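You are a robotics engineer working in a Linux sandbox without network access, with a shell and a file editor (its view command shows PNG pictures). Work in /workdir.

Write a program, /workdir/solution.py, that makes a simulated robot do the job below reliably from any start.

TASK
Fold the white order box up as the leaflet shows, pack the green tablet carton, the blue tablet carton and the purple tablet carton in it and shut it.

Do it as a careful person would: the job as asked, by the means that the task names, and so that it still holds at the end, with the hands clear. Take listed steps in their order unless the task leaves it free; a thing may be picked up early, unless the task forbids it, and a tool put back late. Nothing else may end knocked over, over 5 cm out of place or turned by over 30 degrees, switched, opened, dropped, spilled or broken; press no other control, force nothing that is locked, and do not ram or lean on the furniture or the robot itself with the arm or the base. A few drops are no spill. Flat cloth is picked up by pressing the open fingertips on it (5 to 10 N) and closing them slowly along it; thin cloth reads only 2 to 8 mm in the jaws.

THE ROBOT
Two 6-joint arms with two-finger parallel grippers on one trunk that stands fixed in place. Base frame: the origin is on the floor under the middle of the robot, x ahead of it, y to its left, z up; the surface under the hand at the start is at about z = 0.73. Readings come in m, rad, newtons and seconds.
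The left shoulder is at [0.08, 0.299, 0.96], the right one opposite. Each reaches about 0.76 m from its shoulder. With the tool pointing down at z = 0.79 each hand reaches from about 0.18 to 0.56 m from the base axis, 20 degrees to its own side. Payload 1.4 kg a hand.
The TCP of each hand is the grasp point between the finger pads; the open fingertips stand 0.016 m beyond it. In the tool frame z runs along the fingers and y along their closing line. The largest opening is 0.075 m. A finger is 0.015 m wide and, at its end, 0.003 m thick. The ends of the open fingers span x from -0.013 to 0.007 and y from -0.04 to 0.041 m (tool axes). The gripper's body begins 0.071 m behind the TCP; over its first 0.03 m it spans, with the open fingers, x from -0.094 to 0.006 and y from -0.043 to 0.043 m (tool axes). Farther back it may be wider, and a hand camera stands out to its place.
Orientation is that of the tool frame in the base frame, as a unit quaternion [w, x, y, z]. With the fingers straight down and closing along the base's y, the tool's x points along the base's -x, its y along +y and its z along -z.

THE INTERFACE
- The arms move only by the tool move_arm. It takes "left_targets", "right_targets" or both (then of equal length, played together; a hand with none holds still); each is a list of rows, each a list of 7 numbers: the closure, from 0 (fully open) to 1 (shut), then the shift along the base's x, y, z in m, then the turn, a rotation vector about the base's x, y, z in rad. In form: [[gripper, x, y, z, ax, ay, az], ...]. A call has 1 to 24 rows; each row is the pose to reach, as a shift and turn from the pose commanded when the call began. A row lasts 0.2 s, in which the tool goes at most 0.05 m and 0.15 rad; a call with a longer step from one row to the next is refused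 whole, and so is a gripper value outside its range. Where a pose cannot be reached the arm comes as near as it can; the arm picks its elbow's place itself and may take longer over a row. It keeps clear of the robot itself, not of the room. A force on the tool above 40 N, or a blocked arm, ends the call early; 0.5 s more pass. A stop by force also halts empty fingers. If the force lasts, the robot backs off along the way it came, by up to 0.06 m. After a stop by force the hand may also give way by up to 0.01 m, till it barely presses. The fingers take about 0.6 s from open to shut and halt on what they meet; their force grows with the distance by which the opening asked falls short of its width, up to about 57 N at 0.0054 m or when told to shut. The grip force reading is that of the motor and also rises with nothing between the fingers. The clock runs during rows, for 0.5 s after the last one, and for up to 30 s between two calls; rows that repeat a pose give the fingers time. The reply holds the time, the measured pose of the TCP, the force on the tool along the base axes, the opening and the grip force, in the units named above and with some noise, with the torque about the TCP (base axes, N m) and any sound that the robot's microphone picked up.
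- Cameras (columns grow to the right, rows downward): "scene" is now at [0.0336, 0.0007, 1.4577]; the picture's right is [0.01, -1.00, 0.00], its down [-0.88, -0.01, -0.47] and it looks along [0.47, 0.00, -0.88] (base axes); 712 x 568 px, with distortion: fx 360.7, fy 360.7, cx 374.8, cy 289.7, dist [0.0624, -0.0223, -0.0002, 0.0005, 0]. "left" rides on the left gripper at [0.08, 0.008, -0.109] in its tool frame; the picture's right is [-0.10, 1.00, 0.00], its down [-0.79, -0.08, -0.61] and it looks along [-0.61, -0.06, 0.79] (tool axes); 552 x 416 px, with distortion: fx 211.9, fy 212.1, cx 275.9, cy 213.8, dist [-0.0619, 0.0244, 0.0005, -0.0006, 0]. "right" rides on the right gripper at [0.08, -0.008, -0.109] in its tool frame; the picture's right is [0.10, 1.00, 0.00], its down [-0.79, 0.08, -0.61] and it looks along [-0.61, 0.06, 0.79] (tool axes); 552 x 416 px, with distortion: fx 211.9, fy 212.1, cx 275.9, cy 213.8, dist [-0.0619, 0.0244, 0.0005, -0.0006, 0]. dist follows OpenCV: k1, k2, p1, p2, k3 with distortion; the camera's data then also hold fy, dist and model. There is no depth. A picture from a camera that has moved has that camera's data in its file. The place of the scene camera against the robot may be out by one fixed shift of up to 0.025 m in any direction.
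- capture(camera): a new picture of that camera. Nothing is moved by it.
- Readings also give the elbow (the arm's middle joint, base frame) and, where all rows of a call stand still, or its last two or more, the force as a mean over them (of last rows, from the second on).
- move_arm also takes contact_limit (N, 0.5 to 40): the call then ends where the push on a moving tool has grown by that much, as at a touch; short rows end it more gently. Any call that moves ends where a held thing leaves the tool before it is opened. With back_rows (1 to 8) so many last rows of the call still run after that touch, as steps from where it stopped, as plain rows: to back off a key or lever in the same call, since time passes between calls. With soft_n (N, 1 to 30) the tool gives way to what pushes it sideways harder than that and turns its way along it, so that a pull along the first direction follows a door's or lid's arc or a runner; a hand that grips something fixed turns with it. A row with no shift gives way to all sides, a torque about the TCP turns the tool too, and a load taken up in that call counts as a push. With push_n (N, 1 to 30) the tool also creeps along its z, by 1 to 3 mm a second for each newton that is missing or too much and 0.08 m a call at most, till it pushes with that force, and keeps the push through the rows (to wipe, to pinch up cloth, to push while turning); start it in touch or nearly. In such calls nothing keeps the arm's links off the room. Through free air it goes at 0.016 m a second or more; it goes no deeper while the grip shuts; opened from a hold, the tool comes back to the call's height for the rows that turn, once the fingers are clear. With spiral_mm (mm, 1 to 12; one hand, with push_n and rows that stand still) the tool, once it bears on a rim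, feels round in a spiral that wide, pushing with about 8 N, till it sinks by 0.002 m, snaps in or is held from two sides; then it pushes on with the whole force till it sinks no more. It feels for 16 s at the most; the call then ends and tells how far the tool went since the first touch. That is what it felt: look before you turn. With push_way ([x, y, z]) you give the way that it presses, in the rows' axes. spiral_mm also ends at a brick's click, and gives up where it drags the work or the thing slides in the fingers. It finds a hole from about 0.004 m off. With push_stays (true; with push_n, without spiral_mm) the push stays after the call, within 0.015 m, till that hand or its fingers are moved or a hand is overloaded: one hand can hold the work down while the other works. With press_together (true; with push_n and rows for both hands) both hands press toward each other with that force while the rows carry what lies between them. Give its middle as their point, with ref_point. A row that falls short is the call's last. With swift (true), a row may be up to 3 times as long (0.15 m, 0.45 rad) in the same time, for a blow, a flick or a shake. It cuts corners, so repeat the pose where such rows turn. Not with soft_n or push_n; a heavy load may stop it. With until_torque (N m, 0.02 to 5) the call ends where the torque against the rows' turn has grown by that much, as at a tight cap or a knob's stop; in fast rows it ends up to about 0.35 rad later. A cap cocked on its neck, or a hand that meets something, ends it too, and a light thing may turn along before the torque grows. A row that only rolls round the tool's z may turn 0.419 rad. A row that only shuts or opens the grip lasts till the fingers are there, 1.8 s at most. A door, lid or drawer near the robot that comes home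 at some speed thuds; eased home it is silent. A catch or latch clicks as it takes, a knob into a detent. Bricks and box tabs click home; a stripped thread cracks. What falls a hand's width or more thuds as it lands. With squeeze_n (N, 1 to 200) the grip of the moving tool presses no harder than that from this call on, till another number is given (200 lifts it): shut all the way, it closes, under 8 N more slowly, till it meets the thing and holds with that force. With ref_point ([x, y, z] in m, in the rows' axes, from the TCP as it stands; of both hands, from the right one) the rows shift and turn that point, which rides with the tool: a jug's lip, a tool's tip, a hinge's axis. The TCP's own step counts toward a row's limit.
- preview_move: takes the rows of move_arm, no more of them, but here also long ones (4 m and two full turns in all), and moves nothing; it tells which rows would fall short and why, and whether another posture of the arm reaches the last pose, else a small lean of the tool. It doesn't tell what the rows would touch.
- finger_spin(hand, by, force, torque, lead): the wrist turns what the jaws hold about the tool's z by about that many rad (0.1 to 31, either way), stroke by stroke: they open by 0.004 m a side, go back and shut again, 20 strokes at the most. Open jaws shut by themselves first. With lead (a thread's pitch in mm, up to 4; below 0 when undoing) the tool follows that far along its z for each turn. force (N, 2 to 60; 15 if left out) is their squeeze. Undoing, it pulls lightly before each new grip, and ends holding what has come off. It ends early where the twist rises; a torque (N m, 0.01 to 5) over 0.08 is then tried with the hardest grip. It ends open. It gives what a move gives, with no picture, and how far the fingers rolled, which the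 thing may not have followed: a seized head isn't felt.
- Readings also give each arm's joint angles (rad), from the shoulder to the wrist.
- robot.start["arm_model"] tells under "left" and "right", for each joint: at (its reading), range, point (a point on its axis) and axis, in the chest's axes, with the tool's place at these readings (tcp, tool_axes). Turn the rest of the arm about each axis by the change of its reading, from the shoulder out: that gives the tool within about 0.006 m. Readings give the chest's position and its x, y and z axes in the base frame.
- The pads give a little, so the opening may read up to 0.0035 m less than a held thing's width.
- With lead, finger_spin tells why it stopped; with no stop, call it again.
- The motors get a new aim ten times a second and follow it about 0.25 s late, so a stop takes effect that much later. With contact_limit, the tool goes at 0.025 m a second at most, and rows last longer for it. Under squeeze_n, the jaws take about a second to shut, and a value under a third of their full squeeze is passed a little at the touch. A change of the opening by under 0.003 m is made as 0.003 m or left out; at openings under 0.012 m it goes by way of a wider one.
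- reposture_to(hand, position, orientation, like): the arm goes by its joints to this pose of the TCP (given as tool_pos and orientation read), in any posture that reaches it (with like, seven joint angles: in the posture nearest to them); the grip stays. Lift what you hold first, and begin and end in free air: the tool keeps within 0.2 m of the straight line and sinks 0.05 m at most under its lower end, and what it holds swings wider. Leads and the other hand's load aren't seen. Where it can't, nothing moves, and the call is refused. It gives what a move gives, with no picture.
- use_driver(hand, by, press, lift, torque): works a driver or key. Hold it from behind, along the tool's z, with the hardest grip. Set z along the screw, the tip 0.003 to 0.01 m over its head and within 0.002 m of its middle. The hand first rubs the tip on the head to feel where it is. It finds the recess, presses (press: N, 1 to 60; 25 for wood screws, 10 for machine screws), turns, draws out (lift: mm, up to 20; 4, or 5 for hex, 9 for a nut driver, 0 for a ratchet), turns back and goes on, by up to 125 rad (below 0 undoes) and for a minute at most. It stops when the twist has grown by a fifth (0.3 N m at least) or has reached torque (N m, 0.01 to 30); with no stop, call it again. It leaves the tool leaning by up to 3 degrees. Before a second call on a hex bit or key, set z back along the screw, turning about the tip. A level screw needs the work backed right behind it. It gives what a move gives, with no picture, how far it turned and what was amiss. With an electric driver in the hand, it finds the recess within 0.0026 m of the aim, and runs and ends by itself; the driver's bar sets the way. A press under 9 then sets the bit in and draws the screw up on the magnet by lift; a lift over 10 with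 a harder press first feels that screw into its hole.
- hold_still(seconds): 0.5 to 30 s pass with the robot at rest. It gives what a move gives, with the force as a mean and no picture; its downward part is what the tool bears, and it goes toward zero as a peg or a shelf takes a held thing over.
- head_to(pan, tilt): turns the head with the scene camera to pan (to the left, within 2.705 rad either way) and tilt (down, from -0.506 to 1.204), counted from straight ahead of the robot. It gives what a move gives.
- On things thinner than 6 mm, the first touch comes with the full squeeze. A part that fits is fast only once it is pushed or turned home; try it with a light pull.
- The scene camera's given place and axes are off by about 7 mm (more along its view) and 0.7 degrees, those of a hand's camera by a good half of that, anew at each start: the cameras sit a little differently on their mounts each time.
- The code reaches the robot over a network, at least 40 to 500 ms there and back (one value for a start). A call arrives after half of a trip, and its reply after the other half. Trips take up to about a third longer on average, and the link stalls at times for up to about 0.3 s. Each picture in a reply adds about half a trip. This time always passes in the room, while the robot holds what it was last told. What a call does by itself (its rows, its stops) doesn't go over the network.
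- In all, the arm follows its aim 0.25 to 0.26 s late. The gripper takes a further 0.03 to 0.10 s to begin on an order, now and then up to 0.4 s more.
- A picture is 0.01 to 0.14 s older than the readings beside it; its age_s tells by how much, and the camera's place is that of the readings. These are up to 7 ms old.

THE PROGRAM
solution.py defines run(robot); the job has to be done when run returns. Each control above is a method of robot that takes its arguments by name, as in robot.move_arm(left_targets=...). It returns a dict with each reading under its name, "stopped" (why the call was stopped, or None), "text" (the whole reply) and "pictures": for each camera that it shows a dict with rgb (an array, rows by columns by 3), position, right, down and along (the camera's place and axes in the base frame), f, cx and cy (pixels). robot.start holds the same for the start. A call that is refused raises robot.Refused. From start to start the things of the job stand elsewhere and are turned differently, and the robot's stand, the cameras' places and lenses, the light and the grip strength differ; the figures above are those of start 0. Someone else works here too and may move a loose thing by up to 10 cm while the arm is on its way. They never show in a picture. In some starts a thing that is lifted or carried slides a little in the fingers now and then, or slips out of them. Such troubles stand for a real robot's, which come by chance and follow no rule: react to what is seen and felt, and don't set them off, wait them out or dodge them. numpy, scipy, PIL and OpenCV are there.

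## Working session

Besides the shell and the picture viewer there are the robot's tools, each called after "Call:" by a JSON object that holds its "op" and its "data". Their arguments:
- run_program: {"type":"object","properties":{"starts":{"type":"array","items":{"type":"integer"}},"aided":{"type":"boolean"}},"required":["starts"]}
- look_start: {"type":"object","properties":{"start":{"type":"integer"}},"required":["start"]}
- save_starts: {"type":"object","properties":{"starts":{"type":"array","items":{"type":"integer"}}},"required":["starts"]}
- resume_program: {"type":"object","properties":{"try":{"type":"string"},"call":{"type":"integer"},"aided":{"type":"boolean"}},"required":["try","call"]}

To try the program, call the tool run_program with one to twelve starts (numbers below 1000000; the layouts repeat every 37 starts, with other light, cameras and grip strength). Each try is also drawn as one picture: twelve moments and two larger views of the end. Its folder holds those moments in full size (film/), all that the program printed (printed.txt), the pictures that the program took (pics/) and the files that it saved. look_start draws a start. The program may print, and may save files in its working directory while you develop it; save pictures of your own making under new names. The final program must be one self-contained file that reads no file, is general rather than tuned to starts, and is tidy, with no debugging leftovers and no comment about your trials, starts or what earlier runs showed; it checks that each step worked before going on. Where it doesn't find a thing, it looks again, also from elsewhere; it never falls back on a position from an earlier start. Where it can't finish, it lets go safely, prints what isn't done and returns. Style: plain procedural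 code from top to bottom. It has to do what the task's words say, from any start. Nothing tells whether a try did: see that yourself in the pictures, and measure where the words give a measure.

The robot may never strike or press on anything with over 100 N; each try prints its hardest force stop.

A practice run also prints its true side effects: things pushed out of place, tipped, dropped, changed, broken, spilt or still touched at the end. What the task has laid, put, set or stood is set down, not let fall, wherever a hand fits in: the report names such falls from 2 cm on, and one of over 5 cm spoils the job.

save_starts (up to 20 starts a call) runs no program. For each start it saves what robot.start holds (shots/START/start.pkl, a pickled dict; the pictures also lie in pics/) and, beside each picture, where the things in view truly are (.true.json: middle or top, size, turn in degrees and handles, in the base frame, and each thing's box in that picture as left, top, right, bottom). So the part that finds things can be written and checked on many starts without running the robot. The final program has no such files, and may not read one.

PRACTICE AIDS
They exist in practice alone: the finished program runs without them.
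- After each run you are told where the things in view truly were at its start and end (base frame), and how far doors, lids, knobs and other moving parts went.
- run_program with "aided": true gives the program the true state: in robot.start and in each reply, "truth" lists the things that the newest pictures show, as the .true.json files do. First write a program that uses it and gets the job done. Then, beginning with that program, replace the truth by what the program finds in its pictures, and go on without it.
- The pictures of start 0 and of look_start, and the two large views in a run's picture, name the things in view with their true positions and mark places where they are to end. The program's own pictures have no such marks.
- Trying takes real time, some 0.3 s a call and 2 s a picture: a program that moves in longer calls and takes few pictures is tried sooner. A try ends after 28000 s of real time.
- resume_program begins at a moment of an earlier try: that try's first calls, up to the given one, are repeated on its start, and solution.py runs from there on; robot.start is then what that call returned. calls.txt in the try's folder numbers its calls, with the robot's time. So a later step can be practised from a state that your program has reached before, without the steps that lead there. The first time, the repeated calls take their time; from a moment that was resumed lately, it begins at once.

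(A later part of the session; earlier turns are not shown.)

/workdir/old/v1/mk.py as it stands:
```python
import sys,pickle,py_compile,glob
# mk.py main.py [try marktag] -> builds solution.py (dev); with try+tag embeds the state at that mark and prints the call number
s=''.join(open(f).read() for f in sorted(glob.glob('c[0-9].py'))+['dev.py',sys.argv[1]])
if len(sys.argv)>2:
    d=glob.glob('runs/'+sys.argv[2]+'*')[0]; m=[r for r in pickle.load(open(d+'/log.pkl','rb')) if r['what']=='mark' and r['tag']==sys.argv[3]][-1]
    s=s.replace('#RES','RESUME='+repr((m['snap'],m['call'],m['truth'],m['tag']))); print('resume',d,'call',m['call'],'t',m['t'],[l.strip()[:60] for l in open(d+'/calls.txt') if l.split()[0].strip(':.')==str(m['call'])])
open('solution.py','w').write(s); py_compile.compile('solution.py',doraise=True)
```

```bash
cd /workdir; cat c1.py; cat dev.py; cat mk.py
```

```text
"""Fold the white order box, pack the three tablet cartons in it and shut it."""
import re
from contextlib import suppress
from types import SimpleNamespace

import cv2
import numpy as np
from scipy import ndimage, sparse
from scipy.sparse.csgraph import dijkstra
from scipy.spatial.transform import Rotation

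S = SimpleNamespace()          # everything that the program knows at the moment
HANDS = ('left', 'right')
TABLE = 0.73
UP = np.array([0, 0, 1.0])


class Stuck(Exception):
    """The job can't go on; the text says what isn't done."""


class Halted(Exception):
    """A move ended before its last waypoint."""


class Moved(Exception):
    """A thing isn't where it was, so the plan has to be made anew."""


def sind(a):
    return np.sin(np.radians(a))


def cosd(a):
    return np.cos(np.radians(a))


def dot(a, b):
    return (a * b).sum(-1)


def turn(vector):
    return Rotation.from_rotvec(vector).as_matrix()


def turn_vector(R):
    return Rotation.from_matrix(R).as_rotvec()


def about(axis, degrees):
    return turn(np.multiply.outer(np.radians(degrees), axis))


def wrap(degrees):
    return (degrees + 180) % 360 - 180


def other(hand):
    return HANDS[1 - HANDS.index(hand)]


# ---------------------------------------------------------------- the arms

SHOULDER = {'left': np.array([0.06, 0.3, 0.96]), 'right': np.array([0.06, -0.3, 0.96])}
UPPER_ARM, FOREARM, ELBOW_BEND, HAND_LINK = 0.264, np.hypot(0.06, 0.245), np.arctan2(0.06, 0.245), 0.074
WRIST = np.array([0.044, 0, 0.1662])       # from the wrist to the TCP, tool axes
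TIP = np.array([0, 0, 0.016])
DOWN = np.diag([-1.0, 1, -1])
JOINT_LOW = np.array([-2.5, -1.536, 0.3, -1.536, -1.536, -2.06])
JOINT_HIGH = np.array([2.5, 2.06, 3.05, 1.536, 1.536, 2.06])
JOINT_STIFFNESS = np.array([80, 80, 80, 10, 10, 10.0])
OPEN = 75.0                                # jaw openings are in mm


def joints_for(hand, p, R):
    """The six joint angles that put the TCP at p, R (any number of poses at once)."""
    z = R[..., 2]
    wrist = p - R @ WRIST - SHOULDER[hand]
    swing = np.arctan2(wrist[..., 1], wrist[..., 0])
    out = np.stack([np.cos(swing), np.sin(swing), 0 * swing], -1)
    pitch = np.arctan2(dot(z, out), z[..., 2]) % (2 * np.pi)
    axis = np.cos(pitch)[..., None] * out - np.sin(pitch)[..., None] * UP
    far = dot(wrist, out) - 0.02 - HAND_LINK * np.sin(pitch)
    high = wrist[..., 2] - HAND_LINK * np.cos(pitch)
    bend = np.arccos(np.clip((far ** 2 + high ** 2 - UPPER_ARM ** 2 - FOREARM ** 2) / (2 * UPPER_ARM * FOREARM), -1, 1))
    lift = np.arctan2(far, high) - np.arctan2(FOREARM * np.sin(bend), UPPER_ARM + FOREARM * np.cos(bend))
    elbow = bend + ELBOW_BEND
    sideways = -np.arcsin(np.clip(dot(z, np.cross(UP, out)), -1, 1))
    roll = np.arctan2(dot(R[..., 0], np.cross(z, axis)), dot(R[..., 0], axis))
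    return np.stack([swing, lift, elbow, pitch - lift - elbow, sideways, roll], -1)


def pose_for(hand, q):
    """The TCP's position, axes and Jacobian at the joint angles q."""
    q = np.moveaxis(q, -1, 0)[..., None]
    out = np.concatenate([np.cos(q[0]), np.sin(q[0]), 0 * q[0]], -1)
    side = np.cross(UP, out)
    pitch = q[1] + q[2] + q[3]
    upper, fore, link, axis = (np.sin(a) * out + np.cos(a) * UP
                               for a in (q[1], q[1] + q[2] - ELBOW_BEND, pitch, pitch + np.pi / 2))
    z = np.cos(q[4]) * link - np.sin(q[4]) * side
    x = np.cos(q[5]) * axis + np.sin(q[5]) * np.cross(z, axis)
    R = np.stack([x, np.cross(z, x), z], -1)
    points = SHOULDER[hand] + np.cumsum([0 * out, 0.02 * out, UPPER_ARM * upper, FOREARM * fore, HAND_LINK * link, 0 * out], 0)
    p = points[5] + R @ WRIST
    axes = np.array([UP + 0 * out, side, side, side, axis, z])
    return p, R, np.moveaxis(np.concatenate([np.cross(axes, p - points), axes], -1), 0, -1)


def give(hand, q, load):
    """How far the soft joints yield when the tool pushes with the load (force and torque)."""
    return (load[..., None] * pose_for(hand, q)[2]).sum(-2) / JOINT_STIFFNESS


def joint_margin(q):
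    return np.minimum((q - JOINT_LOW) * [1, 1, 0.25, 1, 1, 1], JOINT_HIGH - q).min(-1)


def spheres(hand, p, R, jaws=OPEN):
    """Centres and radii of spheres that cover the fingers (the first six), the hand and the forearm."""
    y = jaws / 2000
    own = [(x, s * (y + dy), z, r) for x, dy, z, r in
           ((-0.001, 0.002, 0.009, 0.008), (-0.012, 0.005, -0.015, 0.016), (-0.028, 0.004, -0.05, 0.028)) for s in (1, -1)]
    own += [(x, s * 0.02, -0.09, 0.032) for x in (-0.068, -0.02) for s in (1, -1)]
    own = np.array(own + [(-0.044, 0, -0.125, 0.036), (-0.044, 0, -0.166, 0.04), (0.085, 0, -0.118, 0.032), (0.035, 0, -0.115, 0.022)])
    centres = p[..., None, :] + np.einsum('...ij,kj->...ki', R, own[:, :3])
    q = joints_for(hand, p, R)
    out = np.stack([np.cos(q[..., 0]), np.sin(q[..., 0]), 0 * q[..., 0]], -1)
    pitch = q[..., 1:4].sum(-1)
    link, axis, fore = (np.sin(a)[..., None] * out + np.cos(a)[..., None] * UP
                        for a in (pitch, pitch + np.pi / 2, q[..., 1] + q[..., 2] - ELBOW_BEND))
    wrist = centres[..., 11, :]
    arm = [wrist - 0.04 * axis] + [wrist - HAND_LINK * link - back * fore for back in (0, 0.06, 0.12, 0.18)]
    return np.concatenate([centres, np.stack(arm, -2)], -2), np.r_[own[:, 3], 0.038, 0.042, 0.04, 0.04, 0.04]


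def gap(first, second):
    (a, ra), (b, rb) = first, second
    return (np.linalg.norm(a[..., :, None, :] - b[..., None, :, :], axis=-1) - ra[:, None] - rb).min((-1, -2))


def read_pose(hand):
    R = Rotation.from_quat(np.roll(S.reply[hand + '_orientation'], -1)).as_matrix()
    return np.array(S.reply[hand + '_tool_pos']), R


def read_joints(hand):
    return joints_for(hand, *read_pose(hand))


def joint_error(hand):
    """How far the joints truly are from their readings, as far as the pictures have told."""
    return S.mean[ARM[hand]].reshape(2, 6).sum(0)


def pose(hand):
    return pose_for(hand, read_joints(hand) + joint_error(hand))[:2]


def opening(hand):
    return S.reply[hand + '_grip_width'] * 1000


def waypoint(point, R, jaws, force=(0, 0, 0), at=TIP):
    """The tool's point `at` is to be at `point` and to push with `force` there."""
    lever = R @ at
    return SimpleNamespace(p=point - lever, R=R, jaws=jaws, load=np.r_[force, np.cross(lever, force)])


def changed(w, **new):
    return SimpleNamespace(**{**vars(w), **new})


def forget_aim(hand):
    S.sent[hand] = read_pose(hand)
    S.last_q[hand] = read_joints(hand)
    p, R = pose(hand)
    S.aim[hand] = changed(S.aim[hand], p=p, R=R, load=np.zeros(6))


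def steps_between(a, b, count):
    swing = turn_vector(b.R @ a.R.T)
    return [changed(b, p=a.p + (b.p - a.p) * k, R=turn(swing * k) @ a.R, load=a.load + (b.load - a.load) * k)
            for k in np.arange(1, count + 1) / count]


def step_count(a, b, step, swing, push=np.inf):
    load = np.linalg.norm((b.load - a.load) * [1, 1, 0.6, 10, 10, 10])
    return 1 + int(max(np.linalg.norm(b.p - a.p) / step, np.linalg.norm(turn_vector(b.R @ a.R.T)) / swing, load / push))


def command_for(hand, w):
    """The pose to ask for so that the soft joints bring the tool to w and push as w says."""
    q = joints_for(hand, w.p, w.R) - joint_error(hand)
    S.heading[hand] = np.clip(S.heading[hand] + (q - S.last_q[hand]) / 0.001, -1, 1)
    S.last_q[hand] = q
    sag, friction = S.lag[hand].T
    q = q + sag + friction * S.heading[hand] + give(hand, q, w.load)
    p, R = pose_for(hand, np.clip(q, JOINT_LOW + 0.005, JOINT_HIGH - 0.005))[:2]
    return changed(w, p=p, R=R, aim=w)


def learn_lag(hand, before):
    """After a free move: update each joint's sag and friction from how far it stayed behind."""
    q, asked = read_joints(hand), joints_for(hand, *S.sent[hand])
    for j, heading in enumerate(S.heading[hand]):
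        P = S.lag_cov[hand][j] = S.lag_cov[hand][j] + np.diag([0.0015, 0.001]) ** 2
        if abs(heading) > 0.99 and ((q[j] - before[j]) * heading > 0.002 or (S.last_q[hand][j] - q[j]) * heading > 0):
            H = np.array([1, heading])
            gain = P @ H / (H @ P @ H + 0.002 ** 2)
            S.lag[hand][j] = np.clip(S.lag[hand][j] + gain * (asked[j] - q[j] - H @ S.lag[hand][j]), [-0.025, 0], [0.025, 0.035])
            S.lag_cov[hand][j] = P - np.outer(gain, H @ P)


def rows_for(hand, path, step, swing):
    """The poses to ask for on the way through the waypoints; each knows the waypoints that are still to come."""
    aim, rows = S.aim[hand], [changed(S.aim[hand], p=S.sent[hand][0], R=S.sent[hand][1])]
    for i, target in enumerate(path):
        for w in steps_between(aim, target, step_count(aim, target, step, swing, 4)):
            asked = changed(command_for(hand, w), to_come=path[i:])
            rows += steps_between(rows[-1], asked, step_count(rows[-1], asked, 0.048, 0.145))
        aim = target
    return rows[1:]


def go(hand, *path, step=0.025, swing=0.1, free=False, **options):
    """Lead a hand through the waypoints; `free` says that it touches nothing and may fall short on the way."""
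    before, rows, breaks = read_joints(hand), rows_for(hand, path, step, swing), 0
    while rows:
        call, rows, (p, R) = rows[:24], rows[24:], S.sent[hand]
        targets = [np.r_[np.clip(1 - w.jaws / OPEN, 0, 1), w.p - p, turn_vector(w.R @ R.T)].tolist() for w in call]
        S.reply = S.robot.move_arm(**{hand + '_targets': targets}, **options)
        S.clicks += S.reply['text'].count('click')
        S.sent[hand], S.aim[hand] = (call[-1].p, call[-1].R), call[-1].aim
        stop = S.reply['stopped']
        if stop or 'out of reach' in S.reply['text']:
            holding, breaks = S.aim[other(hand)], breaks + 1
            for each in HANDS if stop else [hand]:
                forget_aim(each)
            if stop and 'left the tool' in stop and call[-1].jaws > 0 and breaks < 4:
                # Card that only lay between the open jaws has slid on: both hands take up their work again.
                rows = call[int(re.search(r'\d+', stop)[0]) - 1:]
                if holding.load.any():
                    go(other(hand), holding)
            elif stop or not free or breaks > 3:
                raise Halted(stop or 'out of reach')
            rows = rows and rows_for(hand, rows[0].to_come, step, swing)
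    if free and not breaks and read_joints(hand)[2] > 0.8:
        learn_lag(hand, before)


def wait(seconds=0.5):
    S.reply = S.robot.hold_still(seconds=seconds)
    S.clicks += S.reply['text'].count('click')


def settle(hand, tolerance=0.0015):
    """Take out what the joints' friction left of the last free move."""
    for _ in range(2):
        if np.linalg.norm(pose(hand)[0] - S.aim[hand].p) > tolerance:
            S.last_q[hand] = read_joints(hand)
            go(hand, S.aim[hand], free=True)


def raised(w, height, **new):
    return changed(w, p=w.p + height * UP, load=np.zeros(6), **new)


import sys, pickle, time, traceback, zlib
np.set_printoptions(precision=4,suppress=True,linewidth=200,legacy='1.25')
OUT=open('log.txt','w'); LOG=[]; TRUTH={}; RESUME=None; UNTIL=99; SIMT=2400
#RES
AB=dict(zip(NAMES[1:],'Rs Ls Rfe Lfe Rbe Lbe fw wt iw bw lid Rw Lw fl'.split()))
def log(*a): print(*a,file=OUT,flush=True)
def tr(n): return tr('wall top')+tr('inner wall') if n=='hem' else round(TRUTH[n]['now']) if n in TRUTH else 0
def tangles(): return ' '.join(f'{a}{tr(n)}' for n,a in AB.items() if abs(tr(n))>1)
def note(*a): log('     ',*[f'{AB.get(x,x)}={tr(x)}' if isinstance(x,str) and (x in AB or x=='hem') else x for x in a])
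def front_truth(): return '%d/%d/%d S%d/%d E%d/%d'%tuple(tr(n) for n in('front wall','wall top','inner wall','right side','left side','right front ear','left front ear'))
def lid_truth():
    if not TRUTH: return ''
    S.robot.capture(camera='scene'); b=TRUTH['box']
    return ' '.join(f'{a}{tr(n)}' for n,a in AB.items() if a in('bw','lid','fl'))+' %s'%np.r_[(b['centre'][:2]-S.mean[:2])@about(UP,S.mean[2])[:2,:2]*1000,b['tilt']].round()
def carton_error(name,p):
    t=TRUTH.get(name+' tablet carton'); return np.r_[(p[:2]-t['centre'][:2])*1000,wrap(p[2]-t['yaw']),t['foot_top_z'][1]*1000-747].round() if t else p.round(3)
def snap(): return zlib.compress(pickle.dumps({k:({h:np.float16(x-x.max()) for h,x in v.items()} if k=='mount_score' else np.float16(np.minimum(v,.2)) if k=='room' else v) for k,v in vars(S).items() if k not in('robot','reply')}))
def mark(tag): LOG.append(dict(what='mark',tag=tag,t=S.reply['t'],call=S.robot.n,snap=snap(),truth=dict(TRUTH))); log('== MARK',tag,'call',S.robot.n,'t',round(S.reply['t']),S.mean[:3].round(2),tangles())
class Spy:
    def __init__(s,r): s.r=r; s.start=r.start; s.Refused=r.Refused; s.n=0; s.last=None; s.take(r.start)
    def take(s,r):
        for t in r.get('truth') or []: TRUTH[t['name'].replace('white order box','').strip() or 'box']=t
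    def __getattr__(s,name):
        def call(**k):
            if S.reply['t']>SIMT and not getattr(Spy,'late',0): Spy.late=1; raise KeyboardInterrupt('time')
            r=getattr(s.r,name)(**k); s.n+=1; s.take(r)
            LOG.append(dict(what=name,call=s.n,args=k,tr={n:tr(n) for n in AB},box=TRUTH.get('box'),**{a:b for a,b in r.items() if a not in('pictures','truth')}))
            if name=='capture': LOG[-1]['pic']={a:b for a,b in r['pictures'][k['camera']].items() if a!='rgb'}
            if name=='move_arm':
                extra=[l[:150] for l in r['text'].split('\n') if not l.startswith(('stops so far','stopped','t:','left_','right_','chest','head','left joints','right joints'))]
                msg=((r['stopped'] or '')[:90],extra)
                if (msg[0] or extra) and str(msg)[:50]!=s.last: log('   !!',s.n,[f.name for f in traceback.extract_stack() if f.name not in('call','go')][-1],*msg)
                s.last=str(msg)[:50]
            return r
        return call
_cf=command_for
def command_for(hand,w):
    q=joints_for(hand,w.p,w.R)-joint_error(hand)
    if joint_margin(q)<-.03 and getattr(Spy,'warned',-99)<S.robot.n-15: Spy.warned=S.robot.n; log('   RANGE',S.robot.n,hand,q.round(2))
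    return _cf(hand,w)
_look=look
def look(view,*a,**k):
    pre=(S.mean.copy(),S.cov.copy()); v0={x:getattr(view,x) for x in('at','R','pivot','link','camera')}; v=_look(view,*a,**k); b=TRUTH.get('box')
    err='' if not b else '%s'%np.r_[(S.mean[:2]-b['centre'][:2])*1000,wrap(S.mean[2]-b['yaw'])].round(); un=a[0] if a and a[0] else {}
    log('  look',S.robot.n,view.camera[0],'q%.2f'%S.quality,err or S.mean[:3].round(3),' '.join(f'{s}{angle(n):.0f}'+(f'/{tr(n)}' if b else '') for n,s in AB.items() if n in un or ('hem' in un and s in('wt','iw')) or (b and abs(angle(n)-tr(n))>7)))
    LOG.append(dict(what='look',call=S.robot.n,a=a,k=k,pre=pre,post=S.mean.copy(),q=S.quality,view0=v0,view=v and {x:getattr(v,x) for x in('at','R','pivot')},truth=dict(TRUTH)))
    return v
_fc=find_carton
def find_carton(view,*a):
    r=_fc(view,*a); LOG.append(dict(what='carton',call=S.robot.n,a=a,view={x:getattr(view,x) for x in('at','R','pivot','camera')},box=S.mean[BOX].copy(),r=r,q=S.quality,truth=dict(TRUTH))); return r
def stages():
    return [lambda: keep_trying(get_bearings,3,'bearings'), lambda: for_each_carton(park), lambda: work_through(flap_ways('right side', 'left side'),'sides'),
            lambda: work_through(ear_ways(),'ears'), lambda: work_through(flap_ways('hem') + upright_ways(),'hem'), lambda: work_through(front_ways(),'front'),
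            lambda: work_through(flap_ways('right lid wing', 'left lid wing', 'lid flap'),'wings'), lambda: for_each_carton(pack),
            lambda: keep_trying(shut_box,14,'lid')]
def run(robot):
    wake(Spy(robot)); first=0
    if RESUME:
        d=pickle.loads(zlib.decompress(RESUME[0])); d['mount_score']={h:np.float64(x) for h,x in d['mount_score'].items()}; d['room']=np.float32(d['room']); vars(S).update(d); S.robot.n=RESUME[1]; TRUTH.update({**RESUME[2],**TRUTH}); first=RESUME[3]+1
    try:
        for i,f in enumerate(stages()):
            if first<=i<=UNTIL: f(); mark(i)
    except BaseException: log('Error '+' < '.join(f'{f.name}:{f.lineno}' for f in traceback.extract_tb(sys.exc_info()[2])[::-1][:6])+' '+repr(sys.exc_info()[1])[:200])
    finally: log('END',S.reply['t'],tangles()); pickle.dump(LOG,open('log.pkl','wb'))
import os,sys,pickle,py_compile,glob
# mk.py UNTIL SIMT [try stage] -> builds solution.py (dev); with try+stage embeds the state at that mark and prints the call number
s=''.join(open(f).read() for f in sorted(glob.glob('c[0-9].py'))+['dev.py']+os.environ.get('X','').split()).replace('UNTIL=99; SIMT=2400',f'UNTIL={sys.argv[1]}; SIMT={sys.argv[2]}')
if len(sys.argv)>3:
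    d=glob.glob('runs/'+sys.argv[3])[0]; m=[r for r in pickle.load(open(d+'/log.pkl','rb')) if r['what']=='mark' and r['tag']==int(sys.argv[4])][-1]
    s=s.replace('#RES','RESUME='+repr((m['snap'],m['call'],m['truth'],m['tag']))); print('resume',d,'call',m['call'],'t',m['t'],[l.strip()[:60] for l in open(d+'/calls.txt') if l.split()[0].strip(':.')==str(m['call'])])
open('solution.py','w').write(s); py_compile.compile('solution.py',doraise=True)
```

```bash
cd /workdir; cat c4.py
```

```text
# ---------------------------------------------------------------- getting about

ORIGIN = np.zeros(3)
REST = {hand: np.array([1.25 * s, -0.1, 1.85, 1.3, 0, 0]) for hand, s in zip(HANDS, (1, -1))}
ENOUGH, AMPLE = 0.1, 0.24         # comfort, counted like a joint's distance from its limit in rad


def tool_axes(z, x):
    x = x - z * dot(x, z)[..., None]
    x = x / np.linalg.norm(x, axis=-1, keepdims=True)
    return np.stack([x, np.cross(z, x), z], -1)


def from_plate(centres, radii):
    """How far spheres keep from the plate that the arms stand on."""
    return (np.stack([centres[..., 0] - 0.17, centres[..., 2] - 0.89, abs(centres[..., 1]) - 0.44]) - radii).max(0)


def comfort(hand, p, R, load):
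    """The least room that the joints and the arm have along each of many paths (rows of poses)."""
    q = joints_for(hand, p, R)
    least = joint_margin(q).min(-1)
    rows = least > 0.05
    p, R, q, load = p[rows], R[rows], q[rows], np.broadcast_to(load, q.shape)[rows]
    centres, radii = spheres(hand, p, R, 60)
    room = np.minimum(from_plate(centres, radii), look_up(S.room, centres) - radii) - 0.012
    room = np.minimum(room, 2 * (carton_distance(centres) - radii)).min(-1)
    room = np.minimum(room, (centres[..., 2] - radii - TABLE - 0.01)[..., 6:].min(-1))
    footing = look_up(S.footing, centres[..., :2, :]).min(-1) + (load[..., 2] > -5)
    least[rows] = np.minimum(least[rows], ENOUGH + np.minimum(5 * np.minimum(room, footing), joint_margin(q + give(hand, q, load))).min(-1))
    return least


def ease(paths, places):
    """The comfort of the hands' paths, laid out round the origin, when moved to each of the places (x, y, turn)."""
    places = np.reshape(places, (-1, 3))
    T = about(UP, places[:, 2])[:, None]
    least = np.full(len(places), 1.0)
    for hand, path in paths.items():
        rows = least > 0.05
        p, R, load = (np.array([getattr(w, part) for w in path]) for part in ('p', 'R', 'load'))
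        p = (T[rows] @ p[..., None])[..., 0] + places[rows, None] * [1, 1, 0]
        load = (T[rows, None] @ load.reshape(-1, 2, 3, 1)).reshape(*p.shape[:2], 6)
        least[rows] = np.minimum(least[rows], comfort(hand, p, T[rows] @ R, load))
    return least


def box_points(box):
    """Points all over the box's panels."""
    corners = panel_corners(box)
    return np.vstack([c.mean(0) + (np.vstack([c, (c + np.roll(c, 1, 0)) / 2]) - c.mean(0)) * share for c in corners for share in (1, 0.5)])


def joint_route(hand, *stops):
    """The TCP's poses on the way through the stops, which are joint angles."""
    q = np.vstack([np.linspace(a, b, 2 + int(abs(b - a).max() / 0.13))[1:] for a, b in zip(stops, stops[1:])])
    return pose_for(hand, np.vstack([stops[0], q]))[:2]


def travel(hand, goal):
    """Bring a free hand to the goal by the lowest route that keeps clear of everything."""
    def lifted(w, height):
        w = raised(w, max(0, height - (w.p + w.R @ TIP)[2]))
        nearer = w.p + np.outer(np.arange(0, 0.3, 0.02), (SHOULDER[hand] - w.p) * [1, 1, 0])
        q = joints_for(hand, nearer, w.R[None])
        return np.clip(q[np.argmax(np.minimum(joint_margin(q), 0.1))], JOINT_LOW + 0.06, JOINT_HIGH - 0.06)

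    def room_on(route):
        centres, radii = spheres(hand, *route)
        box = box_points(S.mean[BOX])
        return min((look_up(S.room, centres) - radii).min(), from_plate(centres, radii).min() + 0.02,
                   gap((centres, radii), spheres(other(hand), *pose(other(hand)))).min(),
                   gap((centres, radii), (box, np.zeros(len(box)))).min(), 0.025)

    if step_count(S.aim[hand], goal, 0.04, 0.3) > 1:
        ends = [(lifted(S.aim[hand], height), lifted(goal, height)) for height in (0.82, 0.86, 0.9, 0.94)]
        routes = [joint_route(hand, a, b) for a, b in ends]
        routes += [joint_route(hand, a, np.r_[a[0], REST[hand][1:]], np.r_[b[0], REST[hand][1:]], b) for a, b in ends[::2]]
        rooms = np.array([room_on(route) for route in routes])
        path = [changed(raised(goal, 0), p=p, R=R) for p, R in zip(*routes[np.argmax(rooms > rooms.max() - 0.004)])]
        if rooms.max() < 0.01: note('tight travel', hand, rooms.round(3))  #dev
        go(hand, changed(path[0], jaws=S.aim[hand].jaws), *path[1:], goal, step=0.04, swing=0.14, free=True, squeeze_n=200)
    else:
        go(hand, goal, free=True, squeeze_n=200)
    if np.linalg.norm(pose(hand)[0] - goal.p) > 0.04:
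        raise Halted


def at_rest(hand):
    return abs(read_joints(hand) - REST[hand]).max() < 0.25


def rest(*hands):
    for hand in hands:
        if not at_rest(hand):
            travel(hand, waypoint(*pose_for(hand, REST[hand])[:2], OPEN, at=ORIGIN))


def let_go(hand):
    """After a halt: set a held carton down, open the jaws and draw the hand back along its fingers."""
    for attempt in range(4):
        try:
            forget_aim(hand)
            if S.aim[hand].jaws == 0 and opening(hand) > 30 and attempt == 0:
                go(hand, raised(S.aim[hand], TABLE + TIP[2] + 0.01 - S.aim[hand].p[2]), step=0.008)
                forget_aim(hand)
            here = changed(S.aim[hand], jaws=min(opening(hand) + 25, OPEN) if opening(hand) > 1.5 else 0)
            go(hand, here, here, changed(here, p=here.p + 0.015 * UP - 0.035 * here.R[:, 2]), squeeze_n=200)
            return
        except Halted:
            pass


def let_go_of_all():
    for hand in sorted(HANDS, key=lambda hand: abs(S.aim[hand].load[2])):
        if not at_rest(hand):
            let_go(hand)
    loosen(0.01, 3)


def side_views():
    """Pictures of the table from the scene camera and then from the hands, one after the other."""
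    rest(*HANDS)
    yield picture('scene')
    for hand in HANDS:
        for share in (1, 0.3, -0.4):
            travel(hand, waypoint(*pose_for(hand, REST[hand] * [share, 1, 1, 1, 1, 1])[:2], OPEN, at=ORIGIN))
            yield picture(hand)
        rest(hand)


def find_box():
    """Look for the box all over the table."""
    for view in side_views():
        expect(slice(0, 3), [0.4, 0, S.mean[2]], [0.3, 0.3, 180])
        view = look(view, reach=0.25, turns=range(-180, 180, 4))
        if view:
            return view
    raise Stuck("the box can't be seen")


def see_box(hand, unsure=None):
    if not look(picture(hand), unsure):
        find_box()
        raise Moved


def approach(hand, goal, unsure=None):
    """Bring a hand near the box and make sure that the box is still there."""
    before = S.mean[:3].copy()
    travel(hand, goal)
    see_box(hand, unsure)
    if apart(before, S.mean) > 0.03:
        raise Moved


def crease_frame(box, crease, way, facing):
    """A vertical plane across a crease: its origin, the way outward, and the way to the hand's camera."""
    out = about(UP, box[2]) @ np.array([*way, 0])
    return SimpleNamespace(origin=on_box(box, *crease, 0), out=out, along=facing * np.cross(UP, out))


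def straddle(frame, r, z, tilt, jaws, finger=0, force=(0, 0), bears=None, squeeze=0):
    """The jaws across a crease, with one fingertip (1 outer, -1 inner) r mm outward and z mm over the table.

    A positive tilt leans the hand inward. The force (outward, up) acts on that fingertip, or at `bears`
    between the two; the jaws are told to shut by `squeeze` mm more than they can.
    """
    R = tool_axes(sind(tilt) * frame.out - cosd(tilt) * UP, frame.along)
    half = R[:, 1] * np.sign(R[:, 1] @ frame.out) * jaws / 2000
    middle = frame.origin + (r * frame.out + z * UP) / 1000 - finger * half
    lever = (finger if bears is None else bears) * half
    return waypoint(middle + lever, R, jaws - squeeze, force[0] * frame.out + force[1] * UP, TIP + lever @ R)


def fingertip(hand, frame, finger):
    """Where one fingertip is in a crease's plane (mm outward, mm up)."""
    p, R = pose(hand)
    tip = p + R @ TIP + finger * R[:, 1] * np.sign(R[:, 1] @ frame.out) * opening(hand) / 2000 - frame.origin
    return np.array([tip @ frame.out, tip[2]]) * 1000


def grip(hand, w, force):
    """Shut the jaws at the waypoint and tell how far apart they stay."""
    go(hand, changed(w, jaws=0), squeeze_n=force)
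    wait(1)
    note('grip', round(opening(hand), 1))  #dev
    return opening(hand)


# ---------------------------------------------------------------- dragging a thing with a fingertip

def leaning_axes(hand, points):
    """The hand's axes for pressing on the points; it leans the more the farther they are."""
    back = (SHOULDER[hand] - points) * [1, 1, 0]
    far = np.linalg.norm(back, axis=-1, keepdims=True)
    lean = np.interp(far, (0.38, 0.53, 0.66), (0, 30, 50))
    return tool_axes(-sind(lean) * back / far - cosd(lean) * UP, np.cross(UP, back) * np.sign(SHOULDER[hand][1]))


def drag_ease(hand, points, R=None):
    """How well the hand presses on each of the points, or on one point with each of the axes R."""
    R = (leaning_axes(hand, points) if R is None else R)[:, None].repeat(2, 1)
    return comfort(hand, points[..., None, :] + [[0, 0, 0], [0, 0, 0.06]] - R @ TIP, R, np.array([0, 0, -6.0, 0, 0, 0]))


def over_point(hand, point):
    return waypoint(point + 0.07 * UP, leaning_axes(hand, point), OPEN)


def drag(hand, points, axes):
    """Press the shut fingers on the first point and draw what lies under them through the others."""
    first, last = waypoint(points[0], axes[0], 0), waypoint(points[-1], axes[-1], 0)
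    go(hand, *[raised(first, 0.07)] * 2, raised(first, 0.01), free=True)
    ahead = np.gradient(points, axis=0)
    pulls = 3.5 * ahead / (np.linalg.norm(ahead, axis=1, keepdims=True) + 1e-9)
    pulls[-1] = 0
    go(hand, first, waypoint(points[0], first.R, 0, -6 * UP),
       *[waypoint(point, R, 0, pull - 6 * UP) for point, R, pull in zip(points, axes, pulls)], step=0.01)
    go(hand, last, raised(last, 0.07), raised(last, 0.07, jaws=OPEN))


# ---------------------------------------------------------------- bringing the box to where a job can be done

WALLS = {'right side': ((86.5, 0), (1, 0)), 'left side': ((-86.5, 0), (-1, 0)), 'front wall': ((0, -53), (0, -1))}
BALANCE = (0, 44, 3)       # the point by which the flat blank is dragged


def wall_grip(box, name, facing, z, jaws, r=0):
    return straddle(crease_frame(box, *WALLS[name], facing), r, z, 0, jaws)


def grip_outline(hand, name, facing):
    return {hand: [wall_grip(ORIGIN, name, facing, z, 45) for z in (17, 60)]}


def from_here(places):
    """A planned row of places, made to begin where the box truly is."""
    return places + np.linspace(1, 0, len(places))[:, None] * (S.mean[:3] - places[0])


def slide_box(hand, name, facing, places=None):
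    """Take the box by a standing wall, which sets that wall upright, and slide it through the places."""
    lean, z = 20 * cosd(angle(name)), 24 if S.packed else 17
    approach(hand, wall_grip(S.mean[BOX], name, facing, 60, OPEN, lean))
    box = S.mean[:3].copy()
    places = [box] if places is None else from_here(places)
    go(hand, wall_grip(box, name, facing, 60, 45, lean), wall_grip(box, name, facing, z, 45, lean), free=True)
    held = 1 < grip(hand, wall_grip(box, name, facing, z, 0), 40) < 14
    if held:
        box = places[-1]
        go(hand, *[wall_grip(place, name, facing, z + 1, 0) for place in places], wall_grip(box, name, facing, z, 0), step=0.015)
    go(hand, *[wall_grip(box, name, facing, z, 45, lean)] * 3, wall_grip(box, name, facing, 60, 45, lean),
       wall_grip(box, name, facing, 60, OPEN, lean), squeeze_n=200)
    expect(slice(0, 3), box, [0.006, 0.006, 3])
    if held and 'front' not in S.done:
        expect(FOLD[name], 82, 2)
        S.done.add('upright ' + name)
    see_box(hand)


def drag_box(hand, places):
    approach(hand, over_point(hand, on_box(places[0], *BALANCE)))
    points = np.array([on_box(place, *BALANCE) for place in from_here(places)])
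    drag(hand, points, leaning_axes(hand, points))
    expect(slice(0, 3), places[-1], [0.015, 0.015, 8])
    see_box(hand)


def spread_out(points, places):
    """Points given for the box at the origin, with the box at each of the places."""
    return points @ about(UP, -places[:, 2]) + places[:, None] * [1, 1, 0]


def lying_ease(places):
    """How well the box would lie at each place: on the table and clear of other things."""
    points = box_points(np.r_[ORIGIN, S.mean[3:17]])
    points = spread_out(points[np.unique((points[:, :2] / 0.02).round(), axis=0, return_index=True)[1]], places)
    room = np.minimum(np.minimum(look_up(S.room, points), carton_distance(points)) - 0.01, points[..., 0] - 0.12).min(1)
    spine = spread_out(np.array([on_box(ORIGIN, 0, y, 0) for y in (0, 70, 150)]), places)
    return ENOUGH + 5 * np.minimum(room, (look_up(S.footing, spine) - [0.02, 0.02, -0.04]).min(1))


def way(job, action, arguments, paths, turn=None):
    """One way of doing a job: what to call, the hands' paths round the box, and about how the box has to be turned."""
    return SimpleNamespace(job=job, action=action, arguments=arguments, paths=paths, turn=turn, tries=0)


def way_ease(way, places):
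    value = np.zeros(len(places))
    rows = abs(wrap(places[:, 2] - way.turn)) < 35 if way.turn is not None else value == 0
    value[rows] = ease(way.paths, places[rows])
    return value


def lack(value):
    return np.where(value > ENOUGH, np.maximum(AMPLE - value, 0) / (AMPLE - ENOUGH), np.inf)


def first_leg(ways):
    """The first leg of the cheapest trip to a place where one of the ways is open.

    Gives how to hold the box and the places to lead it through, or None if it had best stay.
    """
    axes = [at + 0.02 * np.arange(min(int((low - at) / 0.02), 0) - 1, max(int((high - at) / 0.02), 0) + 2)
            for at, low, high in zip(S.mean, (0.24, -0.3), (0.6, 0.3))]
    grid = np.stack(np.meshgrid(*axes, S.mean[2] + np.arange(0, 360, 15), indexing='ij'), -1)
    places, number = grid.reshape(-1, 3), np.arange(grid.size // 3).reshape(grid.shape[:3])
    start = abs(places - S.mean[:3]).sum(1).argmin()
    lying = lying_ease(places)
    lying += np.maximum(ENOUGH + 0.05 - lying[start], 0) * (np.linalg.norm((places - S.mean[:3])[:, :2], axis=1) < 0.09)
    allowed = np.intersect1d(np.flatnonzero(lying > ENOUGH), number[1:-1, 1:-1])

    holds = [(hand, name, facing) for hand in HANDS for name in WALLS if angle(name) > 50 and (name in S.done or 'front' in S.done)
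             for facing in (1, -1)] + [(hand, None, None) for hand in HANDS if not S.packed]
    edges = []
    for layer, (hand, name, facing) in enumerate(holds, 1):
        cost = np.full(len(places), np.inf)
        value = (ease(grip_outline(hand, name, facing), places[allowed]) if name else
                 drag_ease(hand, spread_out(on_box(ORIGIN, *BALANCE)[None], places[allowed])[:, 0]))
        cost[allowed] = (0.4 if name else 1) * (1 + 2 * lack(value + 0.02) + 2 * lack(lying[allowed]))
        held, offset = np.flatnonzero(cost < np.inf), layer * len(places)
        edges += [(held, held + offset, cost[held] + (14 if name else 30)), (held + offset, held, cost[held])]
        for step in np.argwhere(np.ones((3, 3, 3))) - 1:
            if step.any() and (name or not step[2]):
                beside = np.roll(number, step, (0, 1, 2)).ravel()[held]
                edges.append((held + offset, beside + offset, cost[beside] * np.linalg.norm(step)))
    source, target, cost = map(np.concatenate, zip(*edges))
    size = (len(holds) + 1) * len(places)
    graph = sparse.csr_matrix((cost[cost < np.inf], (source[cost < np.inf], target[cost < np.inf])), (size, size))
    cost, previous = dijkstra(graph, indices=start, return_predecessors=True)

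    ends = np.flatnonzero(cost[:len(places)] < np.inf)
    lacks = {}
    for way in ways:
        lacks[way.job] = np.minimum(lacks.get(way.job, np.inf), lack(way_ease(way, places[ends])))
    lacks = np.array(list(lacks.values()))
    total = cost[ends] + 40 * lacks.min(0) + 8 * lack(lying[ends]) + np.minimum(40 * lacks, 22).sum(0) - np.minimum(40 * lacks.min(0), 22)
    if total.min() == np.inf:
        raise Stuck('there is no room for the ' + ways[0].job)
    route = [ends[total.argmin()]]
    while route[0] != start:
        route.insert(0, previous[route[0]])
    note('plan', ways[0].job, round(total.min()), places[route[-1]].round(2), 'legs', sum(n < len(places) for n in route) - 1)  #dev
    if len(route) > 1:
        leg = places[np.array(route[1:[node < len(places) for node in route].index(True, 1)]) % len(places)]
        leg[:, 2] = np.unwrap(leg[:, 2], period=360)
        for _ in range(2):
            leg[1:-1] = (leg[:-2] + 2 * leg[1:-1] + leg[2:]) / 4
        return holds[route[1] // len(places) - 1], leg


def bring(ways):
    """Give the best of the ways if the box lies well for it; else move the box one leg on and raise Moved."""
    values = [way_ease(way, S.mean[None, :3])[0] for way in ways]
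    leg = first_leg(ways) if max(values) < AMPLE - 0.05 else None
    if not leg:
        best = np.argmax([value - 0.05 * way.tries if value > ENOUGH else -np.inf for way, value in zip(ways, values)])
        note('way', ways[best].arguments, round(values[best], 2))  #dev
        return ways[best]
    (hand, name, facing), places = leg
    note('leg', hand, name and name + '.', facing, places[-1].round(2))  #dev
    rest(other(hand))
    if name:
        slide_box(hand, name, facing, places)
    else:
        drag_box(hand, places)
    raise Moved


def keep_trying(step, tries, complaint):
    """Repeat a step until it tells that its job is done."""
    for _ in range(tries):
        try:
            if step():
                return
        except Moved:
            pass
        except Halted:
            let_go_of_all()
    raise Stuck(complaint)


def work_through(ways, what):
    """Do each of the jobs that the ways stand for, until it is seen to be done."""
    def step():
        way = bring([way for way in ways if way.job not in S.done])
        way.tries += 1
        rest(*[hand for hand in HANDS if hand not in way.paths])
        if way.action(*way.arguments):
            S.done.add(way.job)
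        return jobs <= S.done

    jobs = {way.job for way in ways}
    keep_trying(step, 10 + 6 * len(jobs), f"the {what} didn't stay folded")
```

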